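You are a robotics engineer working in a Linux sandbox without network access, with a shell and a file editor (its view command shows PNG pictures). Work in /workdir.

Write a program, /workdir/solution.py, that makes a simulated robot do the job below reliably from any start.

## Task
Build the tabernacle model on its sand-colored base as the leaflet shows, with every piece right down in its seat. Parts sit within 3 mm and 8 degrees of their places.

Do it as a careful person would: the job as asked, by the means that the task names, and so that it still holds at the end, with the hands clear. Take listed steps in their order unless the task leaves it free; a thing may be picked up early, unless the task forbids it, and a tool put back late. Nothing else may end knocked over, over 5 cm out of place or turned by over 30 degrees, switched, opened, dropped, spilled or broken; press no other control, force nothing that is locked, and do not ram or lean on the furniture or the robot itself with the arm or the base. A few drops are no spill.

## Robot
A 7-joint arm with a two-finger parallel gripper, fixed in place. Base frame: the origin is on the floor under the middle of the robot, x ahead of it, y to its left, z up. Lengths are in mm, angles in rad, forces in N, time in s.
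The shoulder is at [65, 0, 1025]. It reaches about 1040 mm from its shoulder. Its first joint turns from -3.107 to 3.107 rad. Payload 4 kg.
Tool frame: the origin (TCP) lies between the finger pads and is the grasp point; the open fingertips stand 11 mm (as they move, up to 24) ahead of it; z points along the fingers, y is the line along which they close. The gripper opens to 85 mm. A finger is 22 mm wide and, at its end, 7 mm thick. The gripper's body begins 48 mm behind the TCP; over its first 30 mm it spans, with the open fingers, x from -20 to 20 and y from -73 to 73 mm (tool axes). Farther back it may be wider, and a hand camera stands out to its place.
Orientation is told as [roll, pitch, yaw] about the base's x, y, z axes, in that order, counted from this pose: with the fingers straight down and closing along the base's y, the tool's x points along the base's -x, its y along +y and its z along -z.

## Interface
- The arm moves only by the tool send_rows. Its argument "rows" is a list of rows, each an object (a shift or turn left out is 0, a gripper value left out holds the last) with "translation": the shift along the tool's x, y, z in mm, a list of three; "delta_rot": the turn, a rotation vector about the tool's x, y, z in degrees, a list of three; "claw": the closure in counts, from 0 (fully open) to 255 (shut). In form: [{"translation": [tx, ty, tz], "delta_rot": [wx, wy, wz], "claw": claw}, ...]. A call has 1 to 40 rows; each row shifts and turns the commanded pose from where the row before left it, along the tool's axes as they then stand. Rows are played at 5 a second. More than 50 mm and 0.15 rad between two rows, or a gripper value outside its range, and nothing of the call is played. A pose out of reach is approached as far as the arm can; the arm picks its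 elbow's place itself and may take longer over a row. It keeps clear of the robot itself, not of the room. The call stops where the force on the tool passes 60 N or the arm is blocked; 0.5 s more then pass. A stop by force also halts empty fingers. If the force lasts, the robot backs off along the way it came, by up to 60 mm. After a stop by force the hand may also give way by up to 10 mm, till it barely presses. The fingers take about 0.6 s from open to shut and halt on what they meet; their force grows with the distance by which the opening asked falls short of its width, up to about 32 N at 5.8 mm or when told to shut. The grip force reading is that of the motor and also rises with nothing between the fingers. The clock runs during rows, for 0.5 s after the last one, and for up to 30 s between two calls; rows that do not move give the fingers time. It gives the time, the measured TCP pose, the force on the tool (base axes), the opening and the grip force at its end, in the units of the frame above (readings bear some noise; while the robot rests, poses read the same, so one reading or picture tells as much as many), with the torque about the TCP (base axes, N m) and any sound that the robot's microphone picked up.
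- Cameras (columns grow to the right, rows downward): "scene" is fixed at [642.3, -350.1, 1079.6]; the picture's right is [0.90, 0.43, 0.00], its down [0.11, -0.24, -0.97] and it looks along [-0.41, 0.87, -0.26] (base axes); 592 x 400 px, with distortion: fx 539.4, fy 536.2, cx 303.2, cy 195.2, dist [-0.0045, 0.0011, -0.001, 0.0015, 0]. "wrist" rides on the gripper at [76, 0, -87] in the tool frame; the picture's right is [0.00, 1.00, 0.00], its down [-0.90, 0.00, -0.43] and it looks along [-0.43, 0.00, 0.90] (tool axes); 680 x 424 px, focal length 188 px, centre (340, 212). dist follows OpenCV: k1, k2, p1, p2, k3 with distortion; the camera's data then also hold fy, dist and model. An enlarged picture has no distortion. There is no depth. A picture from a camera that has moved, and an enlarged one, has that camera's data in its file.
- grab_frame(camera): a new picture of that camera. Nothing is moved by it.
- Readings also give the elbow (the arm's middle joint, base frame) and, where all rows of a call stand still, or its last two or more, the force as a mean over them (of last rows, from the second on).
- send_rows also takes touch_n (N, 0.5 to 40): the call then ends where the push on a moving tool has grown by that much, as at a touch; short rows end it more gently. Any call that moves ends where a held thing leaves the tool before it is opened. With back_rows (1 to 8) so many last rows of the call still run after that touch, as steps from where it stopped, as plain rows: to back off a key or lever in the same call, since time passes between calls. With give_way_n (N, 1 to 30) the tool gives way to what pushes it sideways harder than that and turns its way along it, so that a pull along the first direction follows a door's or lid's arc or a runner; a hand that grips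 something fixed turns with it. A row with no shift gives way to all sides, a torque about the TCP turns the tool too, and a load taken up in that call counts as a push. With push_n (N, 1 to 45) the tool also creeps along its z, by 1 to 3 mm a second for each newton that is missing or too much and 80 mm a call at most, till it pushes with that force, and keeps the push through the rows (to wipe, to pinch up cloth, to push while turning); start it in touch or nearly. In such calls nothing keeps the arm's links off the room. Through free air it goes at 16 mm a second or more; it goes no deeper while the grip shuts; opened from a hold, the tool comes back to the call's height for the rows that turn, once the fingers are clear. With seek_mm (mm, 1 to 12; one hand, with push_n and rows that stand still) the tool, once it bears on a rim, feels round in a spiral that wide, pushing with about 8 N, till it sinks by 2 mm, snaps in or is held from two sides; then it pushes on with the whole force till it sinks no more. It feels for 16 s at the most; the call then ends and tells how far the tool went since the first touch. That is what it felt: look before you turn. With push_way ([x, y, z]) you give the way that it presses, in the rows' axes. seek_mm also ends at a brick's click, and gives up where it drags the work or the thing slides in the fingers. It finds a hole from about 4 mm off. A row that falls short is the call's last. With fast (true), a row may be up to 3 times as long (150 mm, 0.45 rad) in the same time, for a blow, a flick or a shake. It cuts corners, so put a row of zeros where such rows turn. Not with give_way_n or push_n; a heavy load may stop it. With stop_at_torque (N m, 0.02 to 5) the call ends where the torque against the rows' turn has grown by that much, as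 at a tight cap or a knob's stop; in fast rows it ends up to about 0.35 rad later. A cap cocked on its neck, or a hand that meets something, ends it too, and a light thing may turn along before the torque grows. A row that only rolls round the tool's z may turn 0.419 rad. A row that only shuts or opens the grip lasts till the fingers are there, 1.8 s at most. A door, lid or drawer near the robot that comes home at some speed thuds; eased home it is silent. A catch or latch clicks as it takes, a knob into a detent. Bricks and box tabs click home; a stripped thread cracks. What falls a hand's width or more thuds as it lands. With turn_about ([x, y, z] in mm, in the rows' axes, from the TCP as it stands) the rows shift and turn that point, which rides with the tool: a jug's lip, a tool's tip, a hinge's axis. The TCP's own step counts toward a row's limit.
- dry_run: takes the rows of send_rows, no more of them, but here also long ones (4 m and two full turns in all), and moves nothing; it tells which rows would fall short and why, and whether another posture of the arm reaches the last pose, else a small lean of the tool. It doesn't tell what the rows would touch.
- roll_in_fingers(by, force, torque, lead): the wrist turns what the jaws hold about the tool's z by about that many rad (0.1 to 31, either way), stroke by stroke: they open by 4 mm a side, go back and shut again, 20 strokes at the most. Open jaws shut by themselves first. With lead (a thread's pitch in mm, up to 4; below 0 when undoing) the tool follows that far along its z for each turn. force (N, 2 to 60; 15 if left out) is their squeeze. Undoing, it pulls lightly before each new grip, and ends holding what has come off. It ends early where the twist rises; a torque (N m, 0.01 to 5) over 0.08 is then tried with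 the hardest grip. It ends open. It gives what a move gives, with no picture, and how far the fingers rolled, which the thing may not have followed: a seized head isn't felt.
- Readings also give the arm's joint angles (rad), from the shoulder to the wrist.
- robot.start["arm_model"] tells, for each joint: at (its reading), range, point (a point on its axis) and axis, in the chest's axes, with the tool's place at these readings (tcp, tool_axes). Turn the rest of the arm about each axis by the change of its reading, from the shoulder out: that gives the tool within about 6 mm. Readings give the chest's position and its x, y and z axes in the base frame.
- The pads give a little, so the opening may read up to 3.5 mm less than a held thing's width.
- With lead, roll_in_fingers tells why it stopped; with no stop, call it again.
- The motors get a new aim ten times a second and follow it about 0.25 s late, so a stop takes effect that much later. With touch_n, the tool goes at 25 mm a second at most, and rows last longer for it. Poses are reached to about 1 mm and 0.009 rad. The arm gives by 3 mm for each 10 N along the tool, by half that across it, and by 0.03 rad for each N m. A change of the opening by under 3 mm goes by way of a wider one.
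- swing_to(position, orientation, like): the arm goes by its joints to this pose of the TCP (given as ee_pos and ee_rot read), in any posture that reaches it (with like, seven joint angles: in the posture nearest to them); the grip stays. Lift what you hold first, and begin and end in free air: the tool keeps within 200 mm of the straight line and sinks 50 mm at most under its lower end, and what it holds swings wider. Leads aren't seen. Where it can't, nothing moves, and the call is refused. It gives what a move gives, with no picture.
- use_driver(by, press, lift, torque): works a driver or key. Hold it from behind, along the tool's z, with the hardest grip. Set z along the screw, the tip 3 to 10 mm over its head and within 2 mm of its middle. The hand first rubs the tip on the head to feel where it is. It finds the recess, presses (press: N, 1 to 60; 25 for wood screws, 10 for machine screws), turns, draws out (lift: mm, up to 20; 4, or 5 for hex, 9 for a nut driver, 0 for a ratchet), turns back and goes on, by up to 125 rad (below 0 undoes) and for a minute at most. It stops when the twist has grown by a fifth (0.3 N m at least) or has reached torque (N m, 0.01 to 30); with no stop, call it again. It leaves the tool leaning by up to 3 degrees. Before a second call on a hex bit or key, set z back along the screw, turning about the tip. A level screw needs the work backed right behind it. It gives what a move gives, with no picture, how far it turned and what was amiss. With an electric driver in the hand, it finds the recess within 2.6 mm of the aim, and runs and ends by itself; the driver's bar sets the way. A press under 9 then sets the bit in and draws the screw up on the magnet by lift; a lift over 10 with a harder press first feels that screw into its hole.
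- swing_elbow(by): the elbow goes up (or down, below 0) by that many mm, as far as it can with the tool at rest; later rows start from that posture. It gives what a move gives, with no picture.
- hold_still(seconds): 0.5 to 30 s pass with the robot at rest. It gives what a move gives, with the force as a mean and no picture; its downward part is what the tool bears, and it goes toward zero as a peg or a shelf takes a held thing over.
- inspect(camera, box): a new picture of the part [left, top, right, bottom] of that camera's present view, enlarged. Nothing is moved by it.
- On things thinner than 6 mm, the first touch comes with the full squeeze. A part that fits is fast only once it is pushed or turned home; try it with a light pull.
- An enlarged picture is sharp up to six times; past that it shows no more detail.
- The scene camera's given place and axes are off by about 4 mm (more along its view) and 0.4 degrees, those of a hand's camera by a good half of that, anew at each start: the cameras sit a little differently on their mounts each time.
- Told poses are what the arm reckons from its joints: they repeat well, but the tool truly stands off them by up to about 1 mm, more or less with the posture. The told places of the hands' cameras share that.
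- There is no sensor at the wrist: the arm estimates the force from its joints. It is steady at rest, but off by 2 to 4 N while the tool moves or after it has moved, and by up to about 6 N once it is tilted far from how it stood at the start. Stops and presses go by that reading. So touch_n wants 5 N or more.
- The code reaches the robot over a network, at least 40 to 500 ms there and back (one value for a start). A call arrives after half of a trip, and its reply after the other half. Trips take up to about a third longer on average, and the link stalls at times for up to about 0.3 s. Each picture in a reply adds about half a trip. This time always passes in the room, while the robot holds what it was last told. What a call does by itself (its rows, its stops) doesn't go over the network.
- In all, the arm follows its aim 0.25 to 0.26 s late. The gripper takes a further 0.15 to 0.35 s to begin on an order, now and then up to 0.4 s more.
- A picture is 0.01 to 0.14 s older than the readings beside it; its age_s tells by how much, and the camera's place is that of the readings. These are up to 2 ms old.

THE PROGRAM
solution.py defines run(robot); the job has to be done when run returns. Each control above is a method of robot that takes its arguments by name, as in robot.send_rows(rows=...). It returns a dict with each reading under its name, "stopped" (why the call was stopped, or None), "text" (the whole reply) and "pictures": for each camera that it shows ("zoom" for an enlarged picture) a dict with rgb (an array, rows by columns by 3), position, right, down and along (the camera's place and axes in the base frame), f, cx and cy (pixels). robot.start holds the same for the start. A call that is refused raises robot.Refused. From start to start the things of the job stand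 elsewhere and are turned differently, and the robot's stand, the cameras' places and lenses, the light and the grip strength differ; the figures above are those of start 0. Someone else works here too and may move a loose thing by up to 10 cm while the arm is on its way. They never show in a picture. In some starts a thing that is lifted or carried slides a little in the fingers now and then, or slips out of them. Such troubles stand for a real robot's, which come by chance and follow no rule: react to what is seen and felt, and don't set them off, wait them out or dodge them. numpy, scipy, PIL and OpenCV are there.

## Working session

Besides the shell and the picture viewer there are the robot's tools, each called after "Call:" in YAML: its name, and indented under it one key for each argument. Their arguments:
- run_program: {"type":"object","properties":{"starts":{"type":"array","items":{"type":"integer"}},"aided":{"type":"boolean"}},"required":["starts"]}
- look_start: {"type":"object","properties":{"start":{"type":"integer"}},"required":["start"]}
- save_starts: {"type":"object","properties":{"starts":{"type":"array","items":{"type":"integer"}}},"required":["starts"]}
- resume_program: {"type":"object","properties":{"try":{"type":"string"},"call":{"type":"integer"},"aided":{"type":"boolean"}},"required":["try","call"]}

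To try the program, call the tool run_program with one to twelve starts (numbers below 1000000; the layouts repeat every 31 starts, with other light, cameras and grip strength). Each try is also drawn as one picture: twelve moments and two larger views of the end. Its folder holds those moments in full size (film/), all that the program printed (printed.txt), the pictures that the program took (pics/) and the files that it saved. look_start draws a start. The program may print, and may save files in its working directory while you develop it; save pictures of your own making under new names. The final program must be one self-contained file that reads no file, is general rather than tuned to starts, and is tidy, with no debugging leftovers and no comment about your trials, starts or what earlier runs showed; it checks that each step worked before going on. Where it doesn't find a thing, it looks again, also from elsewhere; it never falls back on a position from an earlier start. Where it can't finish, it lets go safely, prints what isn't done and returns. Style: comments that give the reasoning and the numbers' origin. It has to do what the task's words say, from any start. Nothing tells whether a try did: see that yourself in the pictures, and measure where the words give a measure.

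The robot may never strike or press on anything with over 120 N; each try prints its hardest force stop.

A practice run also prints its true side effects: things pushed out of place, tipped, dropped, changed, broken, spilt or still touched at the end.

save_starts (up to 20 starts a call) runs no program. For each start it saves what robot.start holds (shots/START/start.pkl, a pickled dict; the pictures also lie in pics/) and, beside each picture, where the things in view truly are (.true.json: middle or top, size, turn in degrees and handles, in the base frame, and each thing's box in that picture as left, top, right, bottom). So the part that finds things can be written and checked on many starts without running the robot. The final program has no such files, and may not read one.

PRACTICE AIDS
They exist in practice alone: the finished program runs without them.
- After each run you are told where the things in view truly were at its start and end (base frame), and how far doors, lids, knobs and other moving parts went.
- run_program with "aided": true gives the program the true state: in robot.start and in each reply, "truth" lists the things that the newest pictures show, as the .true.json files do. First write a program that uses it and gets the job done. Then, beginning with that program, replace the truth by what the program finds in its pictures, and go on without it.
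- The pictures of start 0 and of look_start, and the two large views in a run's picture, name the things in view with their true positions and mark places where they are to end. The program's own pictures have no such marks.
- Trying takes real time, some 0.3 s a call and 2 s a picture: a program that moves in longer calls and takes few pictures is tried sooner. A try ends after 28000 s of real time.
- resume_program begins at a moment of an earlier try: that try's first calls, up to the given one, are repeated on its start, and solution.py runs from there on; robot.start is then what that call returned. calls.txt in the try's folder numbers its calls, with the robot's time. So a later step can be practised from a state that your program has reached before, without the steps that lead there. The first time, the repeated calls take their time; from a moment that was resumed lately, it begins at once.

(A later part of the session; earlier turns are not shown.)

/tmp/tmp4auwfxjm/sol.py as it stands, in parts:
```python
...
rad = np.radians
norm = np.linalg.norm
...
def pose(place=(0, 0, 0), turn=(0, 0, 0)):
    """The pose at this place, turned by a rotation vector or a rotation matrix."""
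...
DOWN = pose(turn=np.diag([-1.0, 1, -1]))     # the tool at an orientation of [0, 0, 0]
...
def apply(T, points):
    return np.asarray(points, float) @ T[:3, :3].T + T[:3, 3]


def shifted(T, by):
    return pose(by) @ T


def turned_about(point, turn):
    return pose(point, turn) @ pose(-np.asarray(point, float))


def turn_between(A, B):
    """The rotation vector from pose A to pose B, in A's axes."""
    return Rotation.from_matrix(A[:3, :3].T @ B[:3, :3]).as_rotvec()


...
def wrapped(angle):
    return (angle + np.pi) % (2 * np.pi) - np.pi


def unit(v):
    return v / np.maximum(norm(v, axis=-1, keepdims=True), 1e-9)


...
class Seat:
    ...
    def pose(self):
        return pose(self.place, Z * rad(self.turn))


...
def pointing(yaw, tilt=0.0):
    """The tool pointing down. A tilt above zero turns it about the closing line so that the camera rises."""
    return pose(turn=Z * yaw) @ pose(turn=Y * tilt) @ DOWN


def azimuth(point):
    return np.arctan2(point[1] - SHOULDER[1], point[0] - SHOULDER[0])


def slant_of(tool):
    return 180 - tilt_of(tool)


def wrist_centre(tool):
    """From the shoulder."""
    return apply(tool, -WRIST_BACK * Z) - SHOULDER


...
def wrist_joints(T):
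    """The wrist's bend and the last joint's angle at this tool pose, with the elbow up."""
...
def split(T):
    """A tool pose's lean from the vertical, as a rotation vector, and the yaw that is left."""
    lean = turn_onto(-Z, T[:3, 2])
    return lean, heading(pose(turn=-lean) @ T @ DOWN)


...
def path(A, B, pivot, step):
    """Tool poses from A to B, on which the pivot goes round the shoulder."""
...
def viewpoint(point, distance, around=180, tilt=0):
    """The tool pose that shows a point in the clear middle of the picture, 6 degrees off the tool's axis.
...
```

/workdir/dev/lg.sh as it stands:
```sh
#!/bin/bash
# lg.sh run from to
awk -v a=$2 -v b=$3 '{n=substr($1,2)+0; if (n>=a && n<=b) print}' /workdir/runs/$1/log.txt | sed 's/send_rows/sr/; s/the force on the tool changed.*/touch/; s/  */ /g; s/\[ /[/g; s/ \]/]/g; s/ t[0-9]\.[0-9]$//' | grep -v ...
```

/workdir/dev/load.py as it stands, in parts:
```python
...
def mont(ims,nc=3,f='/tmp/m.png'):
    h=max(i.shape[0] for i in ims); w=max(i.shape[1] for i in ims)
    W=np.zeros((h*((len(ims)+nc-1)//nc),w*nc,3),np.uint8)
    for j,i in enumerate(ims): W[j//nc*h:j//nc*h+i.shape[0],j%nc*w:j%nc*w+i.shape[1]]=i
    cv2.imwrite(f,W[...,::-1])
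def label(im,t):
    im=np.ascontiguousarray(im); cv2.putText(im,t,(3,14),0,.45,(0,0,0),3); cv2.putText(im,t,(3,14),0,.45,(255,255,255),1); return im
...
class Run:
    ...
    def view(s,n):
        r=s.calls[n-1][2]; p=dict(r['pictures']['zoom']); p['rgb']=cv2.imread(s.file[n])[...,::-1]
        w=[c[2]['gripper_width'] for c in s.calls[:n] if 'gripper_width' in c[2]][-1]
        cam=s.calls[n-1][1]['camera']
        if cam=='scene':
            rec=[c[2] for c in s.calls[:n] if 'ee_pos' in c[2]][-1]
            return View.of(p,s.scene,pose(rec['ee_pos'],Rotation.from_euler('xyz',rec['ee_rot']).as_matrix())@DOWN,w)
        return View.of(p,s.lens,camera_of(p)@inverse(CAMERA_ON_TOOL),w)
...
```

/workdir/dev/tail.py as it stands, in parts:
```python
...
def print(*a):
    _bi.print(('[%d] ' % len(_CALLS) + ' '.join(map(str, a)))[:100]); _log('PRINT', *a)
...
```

View /tmp/m.png

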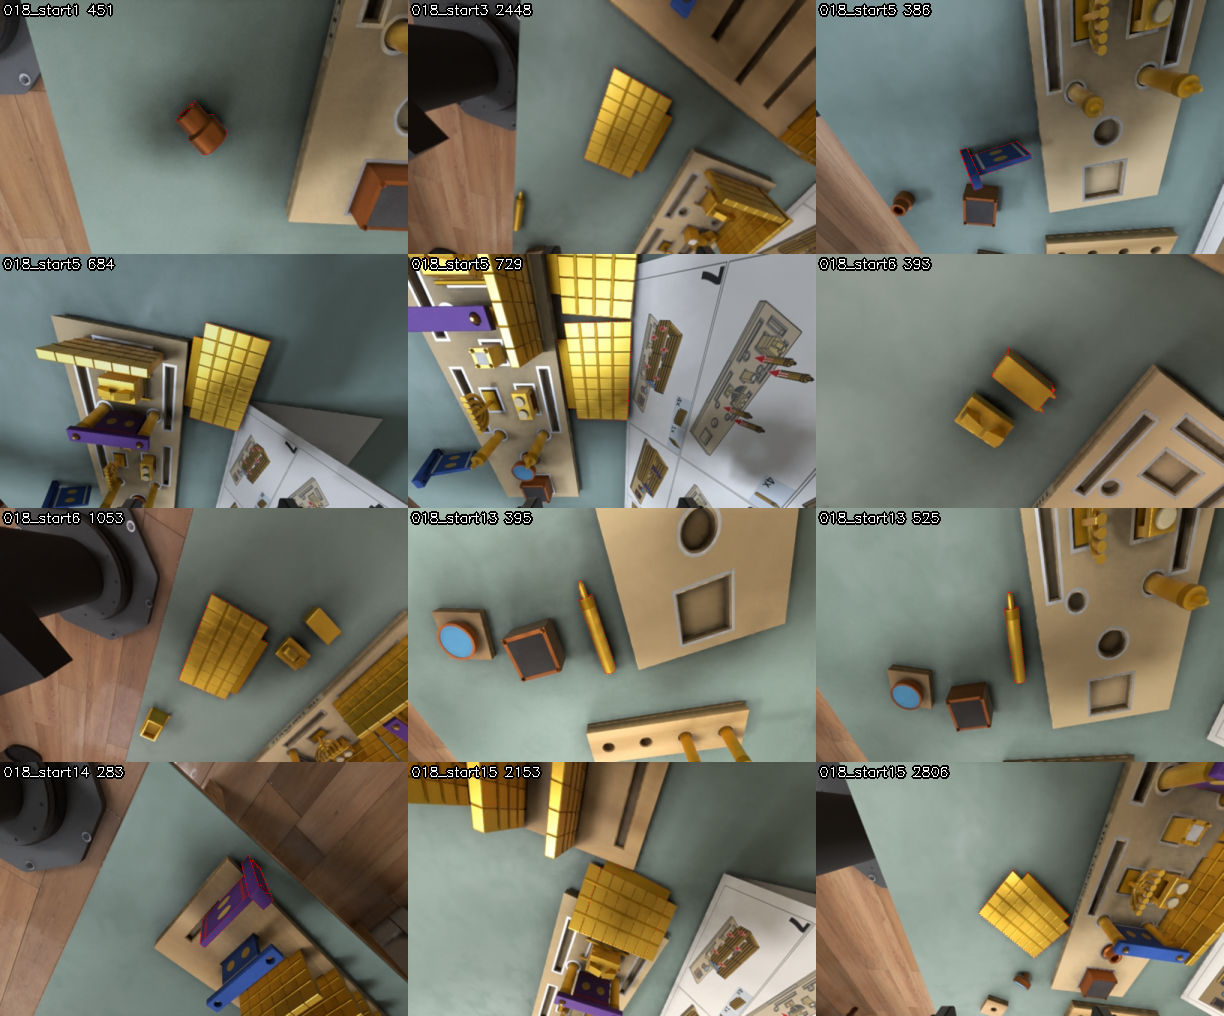

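```bash
cd /workdir && dev/lg.sh 018_start3 88 104 | cut -c1-130; echo; dev/lg.sh 018_start15 610 625 | cut -c1-130; echo; dev/lg.sh 018_start6 273 283| cut -c1-170; cd dev; python - <<'EOF'
from load import *
ims=[]
for name,n in (('018_start3',103),('018_start15',624)):
    r=Run(name); k=[i for i in sorted(r.file) if i>=n-2 and r.calls[i-1][1]['box'][2]-r.calls[i-1][1]['box'][0]>670][0]; v=r.view(k); ims.append(label(v.rgb.clip(0,255).astype(np.uint8),'%s %d'%(name,k)))
mont(ims,2)
EOF
```

```text
[88] sr 31 {} [345.9, 417.6, 834.3] F [1.2, 0.3, 0.1] w 28.1 q7 1.206 
[89] match bread table 0.82 [344.61 416.83 739.01 -0.19 -0. -54.25] moved [-1.33 -0.34]
[90] sr 2 {} [345.1, 417.2, 825.7] F [2.2, 1.1, -0.1] w 28.1 q7 1.203 
[91] sr 13 {'touch_n': 7} [344.6, 417.3, 778.8] F [0.5, 1.7, 0.1] w 28.1 q7 1.196 
[92] sr 3 {} [344.7, 417.3, 779.0] F [0.2, 1.6, 0.3] w 16.0 q7 1.196 
[93] sr 4 {'touch_n': 20} [344.8, 417.0, 792.9] F [0.8, 0.8, 0.3] w 16.0 q7 1.204 
[93] ROUTE 20 h [14 14 32 32 32 32 32 32 41 32] end 32
[93] INJECT bread table 15 20
[94] sr 18 {} [436.7, 507.7, 820.1] F [0.0, 0.4, 0.1] w 23.6 q7 1.4 
[95] sr 5 {} [436.8, 508.2, 850.1] F [0.7, 0.1, 0.6] w 23.6 q7 1.4 
[96] sr 3 {} [436.8, 508.1, 849.9] F [0.6, 0.1, 0.6] w 0.0 q7 1.4 
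[97] sr 4 {} [436.8, 508.1, 849.9] F [0.6, 0.0, 0.7] w 0.0 q7 1.4 
[97] PRINT bread table: injected drop
[98] sr 3 {} [436.8, 508.1, 849.9] F [0.7, 0.1, 0.8] w 7.9 q7 1.4 
[99] sr 6 {} [437.3, 507.8, 879.4] F [0.4, 0.1, -0.3] w 7.9 q7 1.4 
[100] sr 15 {} [428.9, 450.0, 1048.1] F [0.6, 1.2, -0.1] w 84.8 q7 0.098 
[101] base 0.65 936 [0.14 0.64 -0.43 -0.22 0.08 -0.07]
[102] sr 4 {} [416.9, 480.2, 1051.3] F [0.8, 1.0, -0.4] w 84.8 q7 0.087 
[104] sr 18 {} [323.4, 680.5, 914.2] F [1.1, 0.1, 0.2] w 84.8 q7 1.51 

[610] match laver basin 0.92 [502.89 205.54 744.04 -0.08 -0.09 -157.36] moved [-0.44 -0.13]
[611] sr 2 {} [502.7, 204.8, 825.8] F [2.0, -1.3, 1.9] w 41.6 q7 0.241 
[612] sr 13 {'touch_n': 7} [502.7, 206.2, 778.9] F [1.2, -1.6, 1.7] w 41.6 q7 0.262 
[613] sr 3 {} [502.8, 206.2, 779.1] F [1.2, -1.8, 2.0] w 30.0 q7 0.262 
[614] sr 4 {'touch_n': 20} [502.5, 205.7, 793.6] F [2.2, -1.8, 0.0] w 30.0 q7 0.251 
[614] ROUTE 25 h [26 26 26 15 14 14 14 20 32 32 39 50 50] end 50
[614] INJECT laver basin 11 25
[615] sr 14 {} [480.3, 322.1, 788.2] F [2.3, -1.6, 1.4] w 38.4 q7 -0.543 
[616] sr 5 {} [479.8, 322.0, 818.4] F [3.5, -1.7, 1.4] w 38.4 q7 -0.565 
[617] sr 3 {} [479.8, 322.0, 818.3] F [3.3, -1.7, 1.4] w 0.0 q7 -0.565 
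[618] sr 4 {} [479.8, 322.0, 818.3] F [3.3, -1.9, 1.4] w 0.0 q7 -0.565 
[618] PRINT laver basin: injected drop
[619] sr 3 {} [479.8, 321.9, 818.3] F [3.2, -2.0, 1.4] w 8.0 q7 -0.565 
[620] sr 10 {} [480.3, 322.7, 879.7] F [1.6, -1.9, 1.8] w 8.0 q7 -0.604 
[621] sr 13 {} [449.3, 458.1, 1049.1] F [2.2, -0.8, 1.4] w 84.8 q7 0.112 
[622] base 0.74 810 [0.38 0.19 -0.2 -0.14 0.06 -0.06]
[623] sr 7 {} [454.0, 301.4, 1051.3] F [1.6, -2.5, 1.2] w 84.8 q7 0.18 
[625] sr 16 {} [493.9, 292.6, 915.4] F [2.1, -1.6, -0.2] w 84.8 q7 1.391 

[273] sr 10 {} [171.0, 578.4, 847.7] F [-1.1, -0.7, 0.8] w 28.8 q7 0.723 
[273] misfit [167.07 46. 180.] [-135.64 -97.55 46.]
[273] PLAN lampstand None
[273] PLAN lampstand cost 36.2 w14 tilt 120 slide -6 lean 0.0/0.0 t9.6 rt1040 [193.46 578.3 794.14]
[273] STAGE slants 60 41 up [0. 0. -1.] [-0.98 -0. 0.18] centre [-5.96 0. 10.33] to [174.7 559.54 750.95]
[274] sr 23 {} [192.8, 557.6, 847.1] F [1.4, -1.4, 0.4] w 25.5 q7 -1.506 
[275] match lampstand 0.81 [192.24 579.39 794.03 127.02 127.52 0.13] moved [-1.23 1.08]
[276] sr 2 {} [192.3, 558.6, 839.3] F [0.3, -2.2, 1.2] w 25.5 q7 -1.496 
[277] sr 13 {'touch_n': 7} [193.1, 558.5, 792.6] F [0.1, -3.0, 0.2] w 25.5 q7 -1.473 
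[278] sr 3 {} [193.2, 558.5, 792.7] F [-0.2, -2.9, 0.3] w 14.1 q7 -1.473 
[279] sr 4 {'touch_n': 20} [193.3, 558.3, 806.2] F [0.3, -1.9, 1.6] w 14.1 q7 -1.477 
[279] ROUTE 42 h [58 57 54 48 42 39 38 38 22 22 21] end 21
[280] sr 40 {} [214.6, 558.7, 807.6] F [0.2, -3.0, 0.5] w 14.1 q7 -3.06 
[281] sr 6 {} [219.5, 561.3, 812.4] F [0.4, -1.1, 1.0] w 14.1 q7 -3.061 stopped in row 2: the arm was blocked (upper arm on something outside); the co
[281] PRINT lampstand: the arm didn't arrive (stopped in row 2: the arm was blocked (upper arm on something outside); the commanded pose is now the me
[282] sr 4 {} [219.6, 561.7, 815.7] F [0.5, -1.5, 0.1] w 14.1 q7 -3.063 
[282] ROUTE 18 h [42 42 31 32 34 35 35 35 35 35 35 34 33 31 29 27 25 23] end 23
[283] sr 22 {} [220.8, 577.9, 787.7] F [1.2, -0.8, -1.9] w 14.1 q7 -1.573 
```

View /tmp/m.png

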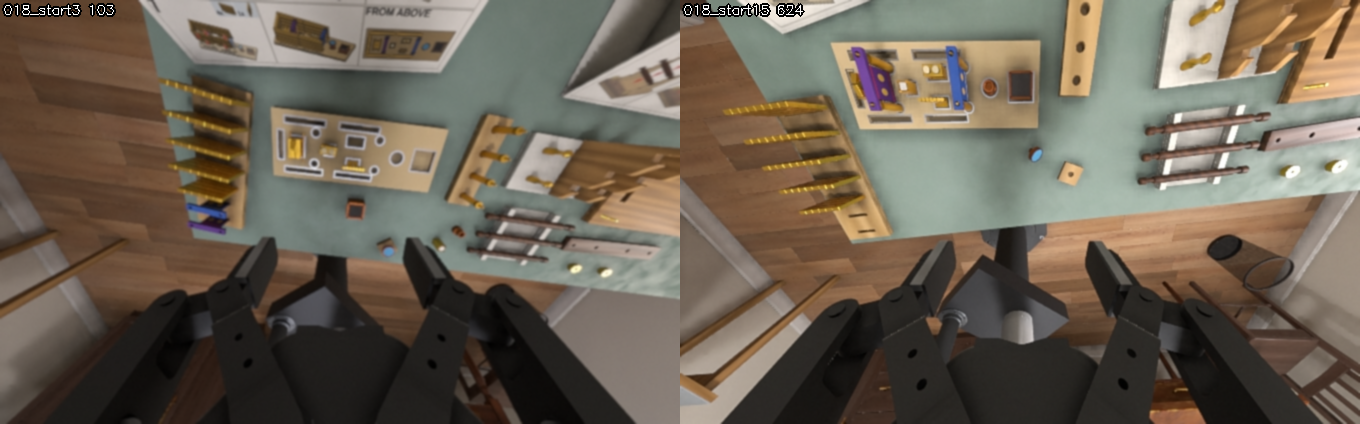

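```bash
cd /workdir/dev; cat > jt.py <<'EOF'
from load import *
def tool_of(rec): return pose(rec['ee_pos'],Rotation.from_euler('xyz',rec['ee_rot']).as_matrix())@DOWN
if __name__=='__main__':
  for a in sys.argv[1:]:
    name,lo,hi=a.split(':'); r=Run(name); print(name)
    for n in range(int(lo),int(hi)+1):
        c=r.calls[n-1]
        if c[0]=='inspect': continue
        T=tool_of(c[2]); print(n,c[0][:4],len(c[1].get('rows',[])),T[:3,3].round(),'sl%.0f'%slant_of(T),'q',np.array(c[2]['joint angles']),'model',np.array(wrist_joints(T)),'elb z',round(c[2]['elbow'][2]),(c[2]['stopped'] or '')[:30])
EOF
python jt.py 018_start6:277:284 018_start3:1654:1661 018_start3:1700:1707 018_start6:644:652 018_start13:100:108; python - <<'EOF'
from load import *
r=Run('018_start6'); print(r.calls[650][2]['text']); print(r.calls[280][2]['text'])
import pickle; s=pickle.load(open(glob.glob('/workdir/shots/*/start.pkl')[0],'rb')); print(s['arm_model'])
EOF
```

```text
018_start6
277 send 13 [193. 558. 793.] sl60 q [ 0.34  1.64 -1.26  2.23  2.89  1.01 -1.47] model [1.13 0.05] elb z 1003 
278 send 3 [193. 558. 793.] sl60 q [ 0.34  1.64 -1.26  2.23  2.89  1.01 -1.47] model [1.13 0.05] elb z 1003 
279 send 4 [193. 558. 806.] sl60 q [ 0.34  1.6  -1.29  2.24  2.85  1.01 -1.48] model [1.11 0.03] elb z 1017 
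280 send 40 [215. 559. 808.] sl45 q [ 0.83  2.13 -2.19  2.11  2.77  2.05 -3.06] model [ 0.54 -1.98] elb z 805 
281 send 6 [220. 561. 812.] sl46 q [ 0.83  2.13 -2.2   2.11  2.79  2.05 -3.06] model [ 0.55 -1.99] elb z 805 stopped in row 2: the arm was 
282 send 4 [220. 562. 816.] sl46 q [ 0.83  2.12 -2.2   2.11  2.79  2.06 -3.06] model [ 0.54 -1.98] elb z 808 
283 send 22 [221. 578. 788.] sl41 q [ 0.75  1.74 -2.04  0.75  1.31  1.81 -1.57] model [ 1.55 -0.87] elb z 960 
018_start3
1654 send 34 [481. 250. 824.] sl45 q [ 0.7   1.01  1.01  1.97 -1.58  1.58 -0.47] model [ 0.85 -0.59] elb z 1243 
1656 send 2 [483. 250. 816.] sl45 q [ 0.7   1.03  0.99  1.97 -1.59  1.58 -0.46] model [ 0.84 -0.57] elb z 1237 
1657 send 13 [483. 249. 769.] sl45 q [ 0.67  1.13  0.94  1.96 -1.67  1.56 -0.39] model [ 0.8  -0.44] elb z 1201 
1658 send 3 [483. 249. 769.] sl45 q [ 0.67  1.13  0.94  1.96 -1.67  1.56 -0.39] model [ 0.8  -0.44] elb z 1201 
1659 send 4 [483. 249. 784.] sl45 q [ 0.68  1.09  0.95  1.97 -1.65  1.56 -0.41] model [ 0.81 -0.48] elb z 1214 
1660 send 35 [340. 337. 791.] sl42 q [-0.06  1.58 -1.5   2.52 -0.78 -1.46  0.66] model [ 0.88 -0.93] elb z 1025 
1661 send 4 [339. 336. 805.] sl42 q [-0.06  1.54 -1.53  2.53 -0.83 -1.45  0.64] model [ 0.83 -0.95] elb z 1044 
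018_start3
1700 send 2 [482. 263. 826.] sl0 q [-0.09  1.19 -1.39  1.6  -1.95 -1.4   2.47] model [0.83 0.22] elb z 1185 
1701 send 13 [482. 262. 781.] sl0 q [-0.08  1.26 -1.34  1.63 -1.88 -1.34  2.44] model [0.72 0.22] elb z 1158 
1702 send 4 [482. 263. 779.] sl0 q [-0.08  1.26 -1.34  1.63 -1.87 -1.34  2.44] model [0.72 0.22] elb z 1157 
1703 send 3 [482. 263. 779.] sl0 q [-0.08  1.26 -1.34  1.63 -1.87 -1.34  2.45] model [0.72 0.22] elb z 1157 
1704 send 4 [482. 263. 794.] sl0 q [-0.08  1.24 -1.35  1.62 -1.9  -1.35  2.46] model [0.75 0.22] elb z 1166 
1705 send 40 [334. 444. 794.] sl0 q [ 0.41  1.54 -1.75  1.54 -1.58 -1.75  3.06] model [0.78 0.86] elb z 1042 
1706 send 4 [334. 443. 794.] sl0 q [ 0.41  1.54 -1.75  1.54 -1.59 -1.75  3.06] model [0.79 0.86] elb z 1042 
1707 send 4 [334. 444. 808.] sl0 q [ 0.42  1.54 -1.79  1.53 -1.59 -1.79  3.06] model [0.82 0.86] elb z 1043 
018_start6
644 send 16 [288. 421. 809.] sl45 q [ 0.04  1.   -0.87  2.06  2.63 -0.16  1.91] model [ 0.77 -0.42] elb z 1255 
647 send 2 [287. 420. 809.] sl45 q [ 0.03  1.   -0.87  2.07  2.63 -0.15  1.91] model [ 0.77 -0.41] elb z 1254 
648 send 12 [287. 420. 796.] sl45 q [ 0.04  1.04 -0.87  2.08  2.64 -0.1   1.93] model [ 0.76 -0.34] elb z 1240 
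649 send 3 [287. 420. 796.] sl45 q [ 0.04  1.04 -0.87  2.08  2.64 -0.1   1.93] model [ 0.75 -0.35] elb z 1242 
650 send 10 [288. 420. 848.] sl45 q [ 0.03  0.88 -0.88  2.07  2.6  -0.23  1.87] model [ 0.77 -0.56] elb z 1297 
651 send 26 [278. 439. 882.] sl4 q [ 1.07  0.56  0.    1.66  3.06 -0.87  3.06] model [ 0.87 -0.09] elb z 1380 
652 send 3 [278. 439. 882.] sl4 q [ 1.07  0.56  0.    1.66  3.06 -0.87  3.06] model [ 0.87 -0.09] elb z 1380 
018_start13
100 send 22 [497. 107. 837.] sl0 q [ 1.    1.39  1.81  1.82  1.81 -1.75 -3.06] model [ 0.76 -1.03] elb z 1095 
102 send 2 [496. 106. 828.] sl0 q [ 1.    1.4   1.8   1.83  1.8  -1.74 -3.06] model [ 0.74 -1.03] elb z 1090 
103 send 13 [496. 106. 782.] sl0 q [ 1.    1.47  1.73  1.87  1.71 -1.69 -3.05] model [ 0.61 -1.03] elb z 1061 
104 send 3 [496. 106. 782.] sl0 q [ 1.    1.47  1.73  1.87  1.71 -1.69 -3.06] model [ 0.61 -1.04] elb z 1061 
105 send 4 [496. 107. 796.] sl0 q [ 1.    1.45  1.75  1.86  1.74 -1.71 -3.06] model [ 0.64 -1.04] elb z 1068 
106 send 40 [497. 115. 796.] sl0 q [ 0.97  1.65  1.98  1.85  1.61 -1.98 -3.06] model [ 0.65 -1.05] elb z 986 
107 send 15 [593. 182. 825.] sl0 q [ 0.93  1.41  1.71  1.4   1.71 -1.74 -2.68] model [ 0.95 -0.35] elb z 1088 
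108 send 4 [593. 182. 839.] sl0 q [ 0.93  1.39  1.74  1.39  1.72 -1.76 -2.68] model [ 0.99 -0.35] elb z 1094 
time: 1865.3
ee_pos: [278.0, 439.3, 881.6]
ee_rot: [-0.063, 0.04, -2.203]
force: [1.3, -2.2, -1.4]
ft_torque: [0.35, 0.25, -0.17]
gripper_width: 23.7
grasp_force: 0.1
joint angles: [1.075, 0.564, 0.003, 1.656, 3.063, -0.874, 3.058]
elbow: [172.0, 195.0, 1379.8]
out of reach, approached as far as the arm can: row 21 (row 21: joint 5, 7 at its end (1 is at the shoulder); short by 1.0 mm and 0.14 rad)
joints allow a turn about the tool's z of: [6.283, 0.0]
chest position: [-0.1, 0.0, 1024.8]
chest axes: [[1.0, 0.0, 0.0], [0.0, 1.0, 0.0], [0.0, 0.0, 1.0]]
hardest press of base, trunk or arm so far: 58 N
stops so far: 1
time: 831.4
ee_pos: [219.5, 561.3, 812.4]
ee_rot: [-0.716, -0.386, 2.278]
force: [0.4, -1.1, 1.0]
ft_torque: [0.15, 0.02, 0.05]
gripper_width: 14.1
grasp_force: 44.0
joint angles: [0.827, 2.133, -2.196, 2.108, 2.794, 2.051, -3.061]
elbow: [314.1, 253.9, 804.9]
out of reach, approached as far as the arm can: row 1 (row 1: joint 2, 6, 7 at its end (1 is at the shoulder); short by 3.0 mm and 0.07 rad)
joints allow a turn about the tool's z of: [0.0, -6.283]
the upper arm leant on something, up to 58 N
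chest position: [-0.2, 0.0, 1024.8]
chest axes: [[1.0, 0.0001, 0.0001], [-0.0001, 1.0, 0.0001], [-0.0001, -0.0001, 1.0]]
hardest press of base, trunk or arm so far: 58 N
stops so far: 1
stopped in row 2: the arm was blocked (upper arm on something outside); the commanded pose is now the measured one
{'at': [1.6057, 0.37018, -0.24347, 1.47794, 0.09076, 1.30411, 1.28421], 'range': [[-3.05433, 3.05433], [-2.19911, 2.19911], [-3.05433, 3.05433], [0.03491, 2.53073], [-3.05433, 3.05433], [-2.04204, 2.04204], [-3.05433, 3.05433]], 'point': [[60.0, 0.0, -128.4], [65.4, 0.2, 0.0], [69.1, 76.5, 196.1], [60.3, 150.9, 392.8], [-2.6, 342.1, 338.5], [-31.7, 440.1, 310.6], [-31.8, 440.2, 143.2]], 'axis': [[0.0, 0.0, 1.0], [-0.9994, -0.0349, 0.0], [0.0126, -0.3616, -0.9323], [-0.9621, -0.2585, 0.0872], [0.2725, -0.9255, 0.2632], [-0.9593, -0.2825, -0.0003], [-0.0001, -0.0005, 1.0]], 'slides': [False, False, False, False, False, False, False], 'tcp': [-31.8, 440.2, 1.1], 'tool_axes': [[-1.0, 0.0001, -0.0001], [0.0001, 1.0, 0.0005], [0.0001, 0.0005, -1.0]]}
```

```bash
cd /workdir/dev; cat > iksim.py <<'EOF'
from jt import *
M=pickle.load(open(glob.glob('/workdir/shots/*/start.pkl')[0],'rb'))['arm_model']
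AT=np.array(M['at']); PT=np.array(M['point'])+(0,0,1025); AX=unit(np.array(M['axis'])); RG=np.array(M['range'])
T0=pose(np.array(M['tcp'])+(0,0,1025),Rotation.from_matrix(np.array(M['tool_axes']).T).as_matrix())
def fk(q):
    T=np.eye(4); P=[];A=[]
    for i in range(7):
        P.append(apply(T,PT[i])); A.append(T[:3,:3]@AX[i]); T=T@turned_about(PT[i],AX[i]*(q[i]-AT[i]))
    return T@T0,np.array(P),np.array(A)
def step(q,goal,W,bias,rest,it=2):
    for k in range(it):
        T,P,A=fk(q); J=np.r_[np.cross(A,T[:3,3]-P).T/1000,A.T*.3]
        e=np.r_[(goal-T)[:3,3]/1000,T[:3,:3]@turn_between(T,goal)*.3]
        Jp=(J/W).T@np.linalg.inv((J/W)@J.T+1e-5*np.eye(6))
        q=np.clip(q+Jp@e+(np.eye(7)-Jp@J)@(bias*(rest-q))/it,*RG.T)
    return q
def rows_poses(T,rows):
    for r in rows:
        T=T@pose(r.get('translation',(0,0,0)),rad(np.array(r.get('delta_rot',(0.,0,0))))); yield T
if __name__=='__main__':
    data=[]
    for name in ('018_start6','018_start3','018_start13','018_start12'):
        r=Run(name); prev=None
        for c in r.calls:
            if c[0]=='inspect': continue
            if prev and c[0]=='send_rows' and not c[2]['stopped'] and 'out of reach' not in c[2]['text']:
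                q0,q1=np.array(prev['joint angles']),np.array(c[2]['joint angles'])
                if abs(q1[2]-q0[2])>.35 and max(slant_of(tool_of(prev)),slant_of(tool_of(c[2])))>28: data.append((q0,c[1]['rows'],q1))
            prev=c[2]
    data=data[::max(1,len(data)//30)]; print(len(data))
    def err(W,bias):
        E=[]
        for q0,rows,q1 in data:
            q=q0
            for T in rows_poses(fk(q0)[0],rows): q=step(q,T,W,bias,np.array([q[0],.5,0,1.5,0,1.2,q[6]]))
            E.append(abs(q-q1).max())
        return np.array(E)
    for W,b in ((np.ones(7),0),(np.ones(7),.02),(np.array([2,2,2,2,1,1,1.]),0),(np.array([1,1,1,1,2,2,2.]),0)):
        E=err(W,b); print(W,b,np.median(E),np.sort(E))
EOF
time python iksim.py; grep -h "swing_to" ../runs/018_start12/log.txt | head -3;  python jt.py 018_start12:551:556 018_start6:54:57
```

```text
23
[1. 1. 1. 1. 1. 1. 1.] 0 0.02112960866145963 [0.   0.01 0.01 0.01 0.01 0.01 0.01 0.01 0.01 0.01 0.02 0.02 0.02 0.03 0.04 0.24 0.31 0.33 0.39 0.41 0.78 1.26 2.81]
[1. 1. 1. 1. 1. 1. 1.] 0.02 0.17400691393514978 [0.03 0.03 0.04 0.05 0.06 0.06 0.07 0.08 0.11 0.12 0.15 0.17 0.24 0.25 0.31 0.36 0.37 0.39 0.4  0.43 0.84 1.33 2.72]
[2. 2. 2. 2. 1. 1. 1.] 0 0.2824911985654187 [0.09 0.13 0.13 0.15 0.2  0.2  0.2  0.2  0.24 0.24 0.27 0.28 0.29 0.29 0.32 0.33 0.44 0.45 0.5  0.56 1.23 1.49 2.82]
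[1. 1. 1. 1. 2. 2. 2.] 0 0.2430020235154582 [0.02 0.06 0.12 0.14 0.16 0.17 0.17 0.18 0.2  0.23 0.24 0.24 0.24 0.27 0.27 0.29 0.32 0.33 0.36 0.44 0.75 1.11 2.85]
[76] REFUSED swing_to it found no way there; nothing moved
[76] PRINT ark chest: swing_to was refused: it found no way there; nothing moved
[555] REFUSED swing_to it found no way there; nothing moved
018_start12
551 send 6 [ 392.  245. 1052.] sl0 q [-0.15  0.57 -1.32  1.51  0.55  1.5  -0.54] model [ 1.35 -0.01] elb z 1383 
553 send 16 [393. 217. 915.] sl15 q [-0.03  0.89 -1.43  1.84  1.05  1.52  0.48] model [0.95 1.2 ] elb z 1295 
555 send 17 [306. 168. 887.] sl22 q [-0.55  0.43 -1.51  2.53  1.3   0.58 -1.23] model [ 0.16 -0.17] elb z 1410 
556 send 3 [306. 168. 887.] sl22 q [-0.55  0.43 -1.51  2.52  1.3   0.58 -1.23] model [ 0.16 -0.16] elb z 1410 
018_start6
54 send 28 [271. 314. 916.] sl15 q [1.2  0.35 0.03 1.93 0.31 0.93 1.2 ] model [0.94 1.18] elb z 1419 
56 send 17 [216. 245. 890.] sl20 q [ 1.29  0.04  0.22  2.53  0.28  0.24 -0.  ] model [ 0.24 -0.06] elb z 1445 
57 send 3 [216. 245. 890.] sl20 q [ 1.29  0.04  0.22  2.53  0.28  0.24 -0.  ] model [ 0.24 -0.06] elb z 1445 
real	0m2.486s
user	0m2.523s
sys	0m0.112s
```

```bash
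cd /workdir/dev; cat > t_tilt.py <<'EOF'
from iksim import *
W=np.ones(7); rng=np.random.default_rng(0)
def go(q,poses):
    Q=[]
    for T in poses: q=step(q,T,W,0,q); Q.append(q)
    return np.array(Q)
def clean(T):
    w=wrist_centre(T); az=np.arctan2(w[1],w[0]); q=np.array([az,.7,0,1.4,0,1.,wrist_joints(T)[1]])
    for i in range(8): q=step(q,T,W,0,q); q[2]*=.3
    return step(q,T,W,0,q,4)
def margin(Q): return np.minimum(Q-RG[:,0],RG[:,1]-Q).min(axis=0)
if __name__=='__main__':
  for r in (420,520,680):
   for slant in (30,45,60):
    print('r',r,'slant',slant)
    for d in range(0,181,30):   # direction in which the fingers point; 0 = away from the robot
        p=np.array([60+r*.7,r*.714,760]); az=azimuth(p); lean=np.array([np.sin(az+rad(d)),-np.cos(az+rad(d)),0])*rad(slant)
        piv=Z*20; A=pose(p+Z*110)@pointing(az-np.pi)@pose(-piv); B=pose(p+Z*110,lean)@pointing(az-np.pi)@pose(-piv); C=shifted(B,-Z*110)
        q0=clean(A); Q=go(q0,path(A,B,piv,40)+path(B,C,piv,20)); back=go(Q[-1],path(C,shifted(C,Z*40),piv,20)+path(shifted(C,Z*40),shifted(A,-Z*70),piv,20))[-1]
        print('  ',d,'q',Q[-1]-np.r_[az,0,0,0,0,0,0],'model',np.array(wrist_joints(C)),'w%.0f'%norm(wrist_centre(C)),'marg %.2f j%d'%(margin(Q)[:6].min(),margin(Q)[:6].argmin()+1),'elb %.0f'%fk(Q[-1])[1][3][2],'back',back[[2,4]])
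EOF
python t_tilt.py
```

```text
r 420 slant 30
   0 q [-0.01  0.65 -0.    2.49  0.   -0.52  0.  ] model [ 0.52 -0.  ] w256 marg 0.04 j4 elb 1360 back [-0.  0.]
   30 q [-0.87  0.86 -0.81  2.36 -0.62 -0.32  1.  ] model [ 0.46 -0.69] w290 marg 0.17 j4 elb 1302 back [ 0.47 -0.41]
   60 q [-0.74  0.77 -0.47  2.12 -0.71  0.3   1.08] model [0.56 1.51] w367 marg 0.41 j4 elb 1328 back [ 0.22 -0.19]
   90 q [-0.53  0.81 -0.24  1.84 -0.47  0.75  0.74] model [0.84 0.92] w452 marg 0.69 j4 elb 1315 back [ 0.12 -0.11]
   120 q [-0.36  0.89 -0.13  1.58 -0.3   1.07  0.45] model [1.1  0.54] w523 marg 0.74 j6 elb 1289 back [ 0.07 -0.07]
   150 q [-0.18  0.96 -0.05  1.39 -0.15  1.28  0.22] model [1.29 0.25] w569 marg 0.53 j6 elb 1266 back [ 0.04 -0.03]
   180 q [ 0.    0.99  0.01  1.32 -0.01  1.36  0.01] model [ 1.36 -0.  ] w585 marg 0.46 j6 elb 1256 back [ 0. -0.]
r 420 slant 45
   0 q [-0.02  0.93 -0.02  2.53 -0.01 -1.29  0.02] model [ 1.32 -0.  ] w190 marg 0.00 j4 elb 1278 back [ 0.05 -0.05]
   30 q [-1.22  1.33 -1.1   2.49 -0.46 -0.67  1.28] model [ 0.92 -0.28] w249 marg 0.04 j4 elb 1130 back [ 0.73 -0.62]
   60 q [-1.01  0.97 -0.6   2.12 -0.93  0.37  1.53] model [0.81 1.88] w366 marg 0.40 j4 elb 1265 back [ 0.27 -0.24]
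   90 q [-0.69  0.97 -0.28  1.73 -0.56  0.95  0.93] model [1.07 1.11] w481 marg 0.70 j4 elb 1265 back [ 0.15 -0.13]
   120 q [-0.45  1.07 -0.16  1.36 -0.36  1.35  0.52] model [1.39 0.61] w574 marg 0.50 j6 elb 1228 back [ 0.09 -0.08]
   150 q [-0.22  1.17 -0.06  1.08 -0.19  1.64  0.23] model [1.65 0.26] w633 marg 0.22 j6 elb 1189 back [ 0.04 -0.04]
   180 q [ 0.01  1.21  0.02  0.96 -0.01  1.75  0.01] model [1.75 0.  ] w654 marg 0.11 j6 elb 1172 back [ 0. -0.]
r 420 slant 60
   0 q [-0.04  1.44 -0.04  2.53  0.02 -2.04  0.06] model [ 2.18 -0.  ] w168 marg 0.00 j4 elb 1079 back [ 0.18 -0.16]
   30 q [-1.48  1.69 -1.06  2.5  -0.15 -0.63  1.48] model [ 1.29 -0.  ] w246 marg 0.00 j4 elb 979 back [ 0.88 -0.74]
   60 q [-1.16  1.18 -0.6   2.06 -0.95  0.55  1.76] model [1.05 2.06] w385 marg 0.42 j4 elb 1189 back [ 0.29 -0.25]
   90 q [-0.79  1.15 -0.31  1.59 -0.6   1.16  1.02] model [1.31 1.21] w518 marg 0.70 j4 elb 1199 back [ 0.16 -0.14]
   120 q [-0.5   1.27 -0.18  1.13 -0.41  1.63  0.53] model [1.68 0.63] w623 marg 0.28 j6 elb 1151 back [ 0.1  -0.08]
   150 q [-0.24  1.42 -0.1   0.71 -0.22  2.01  0.19] model [2.02 0.23] w689 marg 0.00 j6 elb 1090 back [ 0.02 -0.02]
   180 q [ 0.    1.51  0.02  0.47 -0.02  2.04  0.01] model [2.19 0.  ] w712 marg 0.00 j6 elb 1051 back [-0.01  0.01]
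r 520 slant 30
   0 q [-0.    0.7   0.    2.17  0.01 -0.25 -0.01] model [ 0.25 -0.  ] w356 marg 0.36 j4 elb 1348 back [-0.  0.]
   30 q [-0.59  0.81 -0.54  2.05 -0.38 -0.04  0.66] model [ 0.35 -1.27] w387 marg 0.48 j4 elb 1317 back [ 0.21 -0.19]
   60 q [-0.58  0.86 -0.41  1.8  -0.49  0.46  0.75] model [0.64 1.13] w461 marg 0.73 j4 elb 1303 back [ 0.12 -0.1 ]
   90 q [-0.45  0.94 -0.25  1.48 -0.38  0.92  0.55] model [1.   0.71] w546 marg 0.90 j6 elb 1273 back [ 0.07 -0.06]
   120 q [-0.3   1.06 -0.15  1.15 -0.26  1.3   0.32] model [1.33 0.4 ] w619 marg 0.53 j6 elb 1230 back [ 0.04 -0.04]
   150 q [-0.15  1.17 -0.06  0.87 -0.14  1.58  0.14] model [1.59 0.17] w668 marg 0.25 j6 elb 1188 back [ 0.02 -0.02]
   180 q [ 0.    1.22  0.02  0.75 -0.01  1.69  0.01] model [ 1.69 -0.  ] w685 marg 0.14 j6 elb 1169 back [ 0. -0.]
r 520 slant 45
   0 q [-0.    0.84  0.01  2.39  0.01 -0.87 -0.01] model [0.87 0.  ] w289 marg 0.14 j4 elb 1306 back [-0.01  0.01]
   30 q [-0.99  1.15 -0.94  2.2  -0.31 -0.39  0.96] model [ 0.73 -0.62] w340 marg 0.33 j4 elb 1200 back [ 0.38 -0.33]
   60 q [-0.86  1.03 -0.61  1.83 -0.67  0.45  1.13] model [0.84 1.56] w452 marg 0.70 j4 elb 1245 back [ 0.17 -0.15]
   90 q [-0.59  1.09 -0.32  1.37 -0.49  1.09  0.71] model [1.21 0.89] w571 marg 0.79 j6 elb 1222 back [ 0.09 -0.08]
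   120 q [-0.38  1.26 -0.19  0.86 -0.34  1.61  0.35] model [1.65 0.43] w668 marg 0.27 j6 elb 1153 back [ 0.05 -0.05]
   150 q [-0.18  1.49 -0.11  0.3  -0.19  2.04  0.09] model [2.15 0.09] w732 marg 0.00 j6 elb 1062 back [-0.  0.]
   180 q [ 0.    1.45  0.02  0.3  -0.02  2.04  0.01] model [ 2.31 -0.  ] w754 marg 0.00 j6 elb 1074 back [-0.  0.]
r 520 slant 60
   0 q [ 0.    1.13  0.01  2.49  0.01 -1.53 -0.01] model [1.53 0.  ] w255 marg 0.00 j4 elb 1203 back [-0.01  0.  ]
   30 q [-1.22  1.53 -1.05  2.25 -0.02 -0.51  1.11] model [ 1.15 -0.35] w324 marg 0.23 j4 elb 1047 back [ 0.42 -0.37]
   60 q [-1.04  1.25 -0.71  1.79 -0.74  0.55  1.39] model [1.08 1.79] w462 marg 0.70 j4 elb 1163 back [ 0.19 -0.17]
   90 q [-0.69  1.27 -0.38  1.23 -0.56  1.29  0.8 ] model [1.44 0.98] w602 marg 0.65 j6 elb 1153 back [ 0.1  -0.09]
   120 q [-0.41  1.52 -0.24  0.48 -0.44  1.96  0.3 ] model [1.99 0.36] w714 marg 0.01 j6 elb 1048 back [ 0.06 -0.06]
   150 q [-0.24  1.51 -0.18  0.3  -0.23  2.04  0.06] model [2.41 0.  ] w787 marg 0.00 j6 elb 1051 back [-0.04  0.03]
   180 q [ 0.    1.45  0.02  0.3  -0.02  2.04  0.01] model [2.49 0.  ] w812 marg 0.00 j6 elb 1074 back [-0.  0.]
r 680 slant 30
   0 q [-0.01  0.88 -0.01  1.61  0.02  0.13 -0.01] model [0.13 0.  ] w516 marg 0.82 j6 elb 1294 back [-0.  0.]
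   30 q [-0.34  0.95 -0.32  1.49 -0.23  0.33  0.4 ] model [0.44 0.87] w544 marg 0.79 j6 elb 1270 back [ 0.06 -0.05]
   60 q [-0.38  1.08 -0.32  1.17 -0.32  0.8   0.46] model [0.88 0.66] w615 marg 0.70 j6 elb 1227 back [ 0.03 -0.03]
   90 q [-0.3   1.29 -0.24  0.62 -0.29  1.37  0.3 ] model [1.4  0.37] w700 marg 0.47 j4 elb 1144 back [ 0.02 -0.02]
   120 q [-0.22  1.41 -0.18  0.3  -0.23  1.62  0.15] model [1.93 0.1 ] w776 marg 0.26 j4 elb 1095 back [ 0.01 -0.01]
   150 q [-0.13  1.37 -0.1   0.3  -0.14  1.62  0.06] model [2.07 0.04] w827 marg 0.26 j4 elb 1108 back [ 0.01 -0.01]
   180 q [-0.    1.36  0.01  0.3  -0.01  1.62  0.  ] model [ 2.12 -0.  ] w845 marg 0.27 j4 elb 1114 back [-0.  0.]
r 680 slant 45
   0 q [ 0.    0.9   0.01  1.86  0.02 -0.41 -0.02] model [ 0.41 -0.  ] w448 marg 0.67 j4 elb 1285 back [-0.01  0.01]
   30 q [-0.67  1.12 -0.73  1.68 -0.28 -0.03  0.75] model [ 0.53 -1.24] w493 marg 0.80 j6 elb 1213 back [ 0.16 -0.15]
   60 q [-0.59  1.18 -0.51  1.24 -0.48  0.73  0.75] model [0.94 1.05] w599 marg 0.70 j6 elb 1190 back [ 0.06 -0.06]
   90 q [-0.39  1.46 -0.34  0.41 -0.41  1.55  0.37] model [1.59 0.43] w719 marg 0.33 j4 elb 1075 back [ 0.02 -0.02]
   120 q [-0.31  1.46 -0.26  0.29 -0.34  1.63  0.17] model [2.05 0.1 ] w822 marg 0.26 j4 elb 1075 back [ 0.01 -0.01]
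   150 q [-0.19  1.39 -0.15  0.3  -0.21  1.62  0.05] model [2.25 0.01] w890 marg 0.26 j4 elb 1101 back [ 0.01 -0.01]
   180 q [-0.    1.36  0.01  0.3  -0.01  1.62  0.  ] model [ 2.32 -0.  ] w913 marg 0.27 j4 elb 1114 back [-0.  0.]
r 680 slant 60
   0 q [ 0.01  1.04  0.02  2.    0.01 -0.95 -0.02] model [ 0.95 -0.  ] w407 marg 0.49 j4 elb 1238 back [-0.02  0.01]
   30 q [-0.93  1.46 -1.06  1.77 -0.08 -0.24  0.97] model [ 0.88 -0.79] w467 marg 0.72 j4 elb 1076 back [ 0.23 -0.21]
   60 q [-0.75  1.35 -0.68  1.23 -0.58  0.76  1.01] model [1.11 1.33] w600 marg 0.71 j6 elb 1122 back [ 0.08 -0.07]
   90 q [-0.45  1.6  -0.43  0.29 -0.52  1.64  0.42] model [1.84 0.33] w744 marg 0.26 j4 elb 1016 back [ 0.03 -0.03]
   120 q [-0.39  1.52 -0.34  0.29 -0.45  1.64  0.15] model [2.18 0.07] w865 marg 0.26 j4 elb 1047 back [ 0.02 -0.02]
   150 q [-0.25  1.42 -0.2   0.3  -0.29  1.63  0.  ] model [ 2.42 -0.05] w943 marg 0.26 j4 elb 1089 back [ 0.01 -0.01]
   180 q [-0.    1.36  0.01  0.3  -0.01  1.62  0.  ] model [ 2.51 -0.  ] w970 marg 0.27 j4 elb 1114 back [-0.  0.]
```

```bash
cd /workdir/dev; cat > t_tilt2.py <<'EOF'
from t_tilt import *
def last_joint(T):
    az=azimuth(T[:3,3]); up=wrapped(np.pi+split(T)[1]-az); w=apply(pose(turn=-Z*az),wrist_centre(T))
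    return up,up-np.arctan2(w[1],max(w[0]-280,60))
MODE=0
def turning(A,B,pivot):
    (la,ya),(lb,yb)=split(A),split(B)
    swing=wrapped(azimuth(B[:3,3])-azimuth(A[:3,3])); turn=swing+last_joint(B)[0]-last_joint(A)[0]
    if MODE==0: return lambda s: pose(turn=(1-s)*la+s*lb)@pointing(ya+s*turn),turn,norm(lb-la)
    k=np.cumsum([0,norm(la),abs(turn),norm(lb)])+np.arange(4)*1e-6; k/=k[-1]
    return lambda s: pose(turn=np.interp(s,k,[1,0,0,0])*la+np.interp(s,k,[0,0,0,1])*lb)@pointing(ya+np.interp(s,k,[0,0,1,1])*turn),abs(turn)+norm(la)+norm(lb),0
sol.turning=turning
piv=Z*20
def rnd(sl):
    while True:
        r,a=rng.uniform(400,680),rng.uniform(.2,1.5); p=np.array([60+r*np.cos(a),r*np.sin(a),765]); d=rng.uniform(0,6.3)
        T=pose(p,np.array([np.cos(d),np.sin(d),0])*rad(sl))@pointing(rng.uniform(0,6.3))@pose(-piv)
        if 290<norm(wrist_centre(T))<727 and wrist_joints(T)[0]<1.85 and max(map(abs,last_joint(T)))<2.65: return T
cases=[(rnd(a),rnd(b)) for a,b in [(45,45),(30,60),(60,30),(45,45)]*25]
for MODE in (0,1):
    out=[]
    for A,B in cases:
        H=viewpoint(np.array([420,420,740.]),380); A1=shifted(A,Z*100); A2=shifted(A,Z*30); B2=shifted(B,Z*30); B1=shifted(B,Z*100)
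        q=clean(H); Q1=go(q,path(H,A1,piv,40)+path(A1,A,piv,20)); Q2=go(Q1[-1],path(A,A2,piv,20)+path(A2,B2,piv,15)+path(B2,B,piv,20)); Q3=go(Q2[-1],path(B,B1,piv,30)+path(B1,H,piv,40))
        Q=np.r_[Q1,Q2,Q3]; out.append((margin(Q).min(),min(fk(q)[1][3][2] for q in Q[::4]),abs(Q3[-1][4]),abs(Q1[-1][6]-last_joint(A)[1]),abs(Q2[-1][6]-last_joint(B)[1]),margin(Q).argmin()+1))
    out=np.array(out); print(MODE,'limit hits',(out[:,0]<.02).sum(),out[out[:,0]<.02,5]); print(np.percentile(out[:,:5],[0,5,25,50,75,95,100],axis=0).T)
EOF
python t_tilt2.py
```

```text
0 limit hits 9 [5. 7. 6. 7. 7. 7. 5. 6. 7.]
[[   0.      0.      0.15    0.29    0.47    0.62    0.63]
 [ 919.35 1079.29 1127.29 1176.79 1222.71 1257.47 1282.06]
 [   0.      0.01    0.05    0.18    0.53    2.8     3.05]
 [   0.      0.02    0.1     0.2     0.38    0.95    2.02]
 [   0.      0.02    0.16    0.35    0.86    2.35    3.3 ]]
1 limit hits 6 [5. 7. 1. 3. 6. 7.]
[[   0.      0.      0.17    0.33    0.52    0.63    0.63]
 [1030.47 1098.29 1143.82 1188.2  1226.11 1267.93 1285.33]
 [   0.      0.01    0.05    0.11    0.19    2.22    2.77]
 [   0.      0.01    0.09    0.18    0.35    0.93    2.21]
 [   0.01    0.03    0.17    0.34    0.64    1.6     2.51]]
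```

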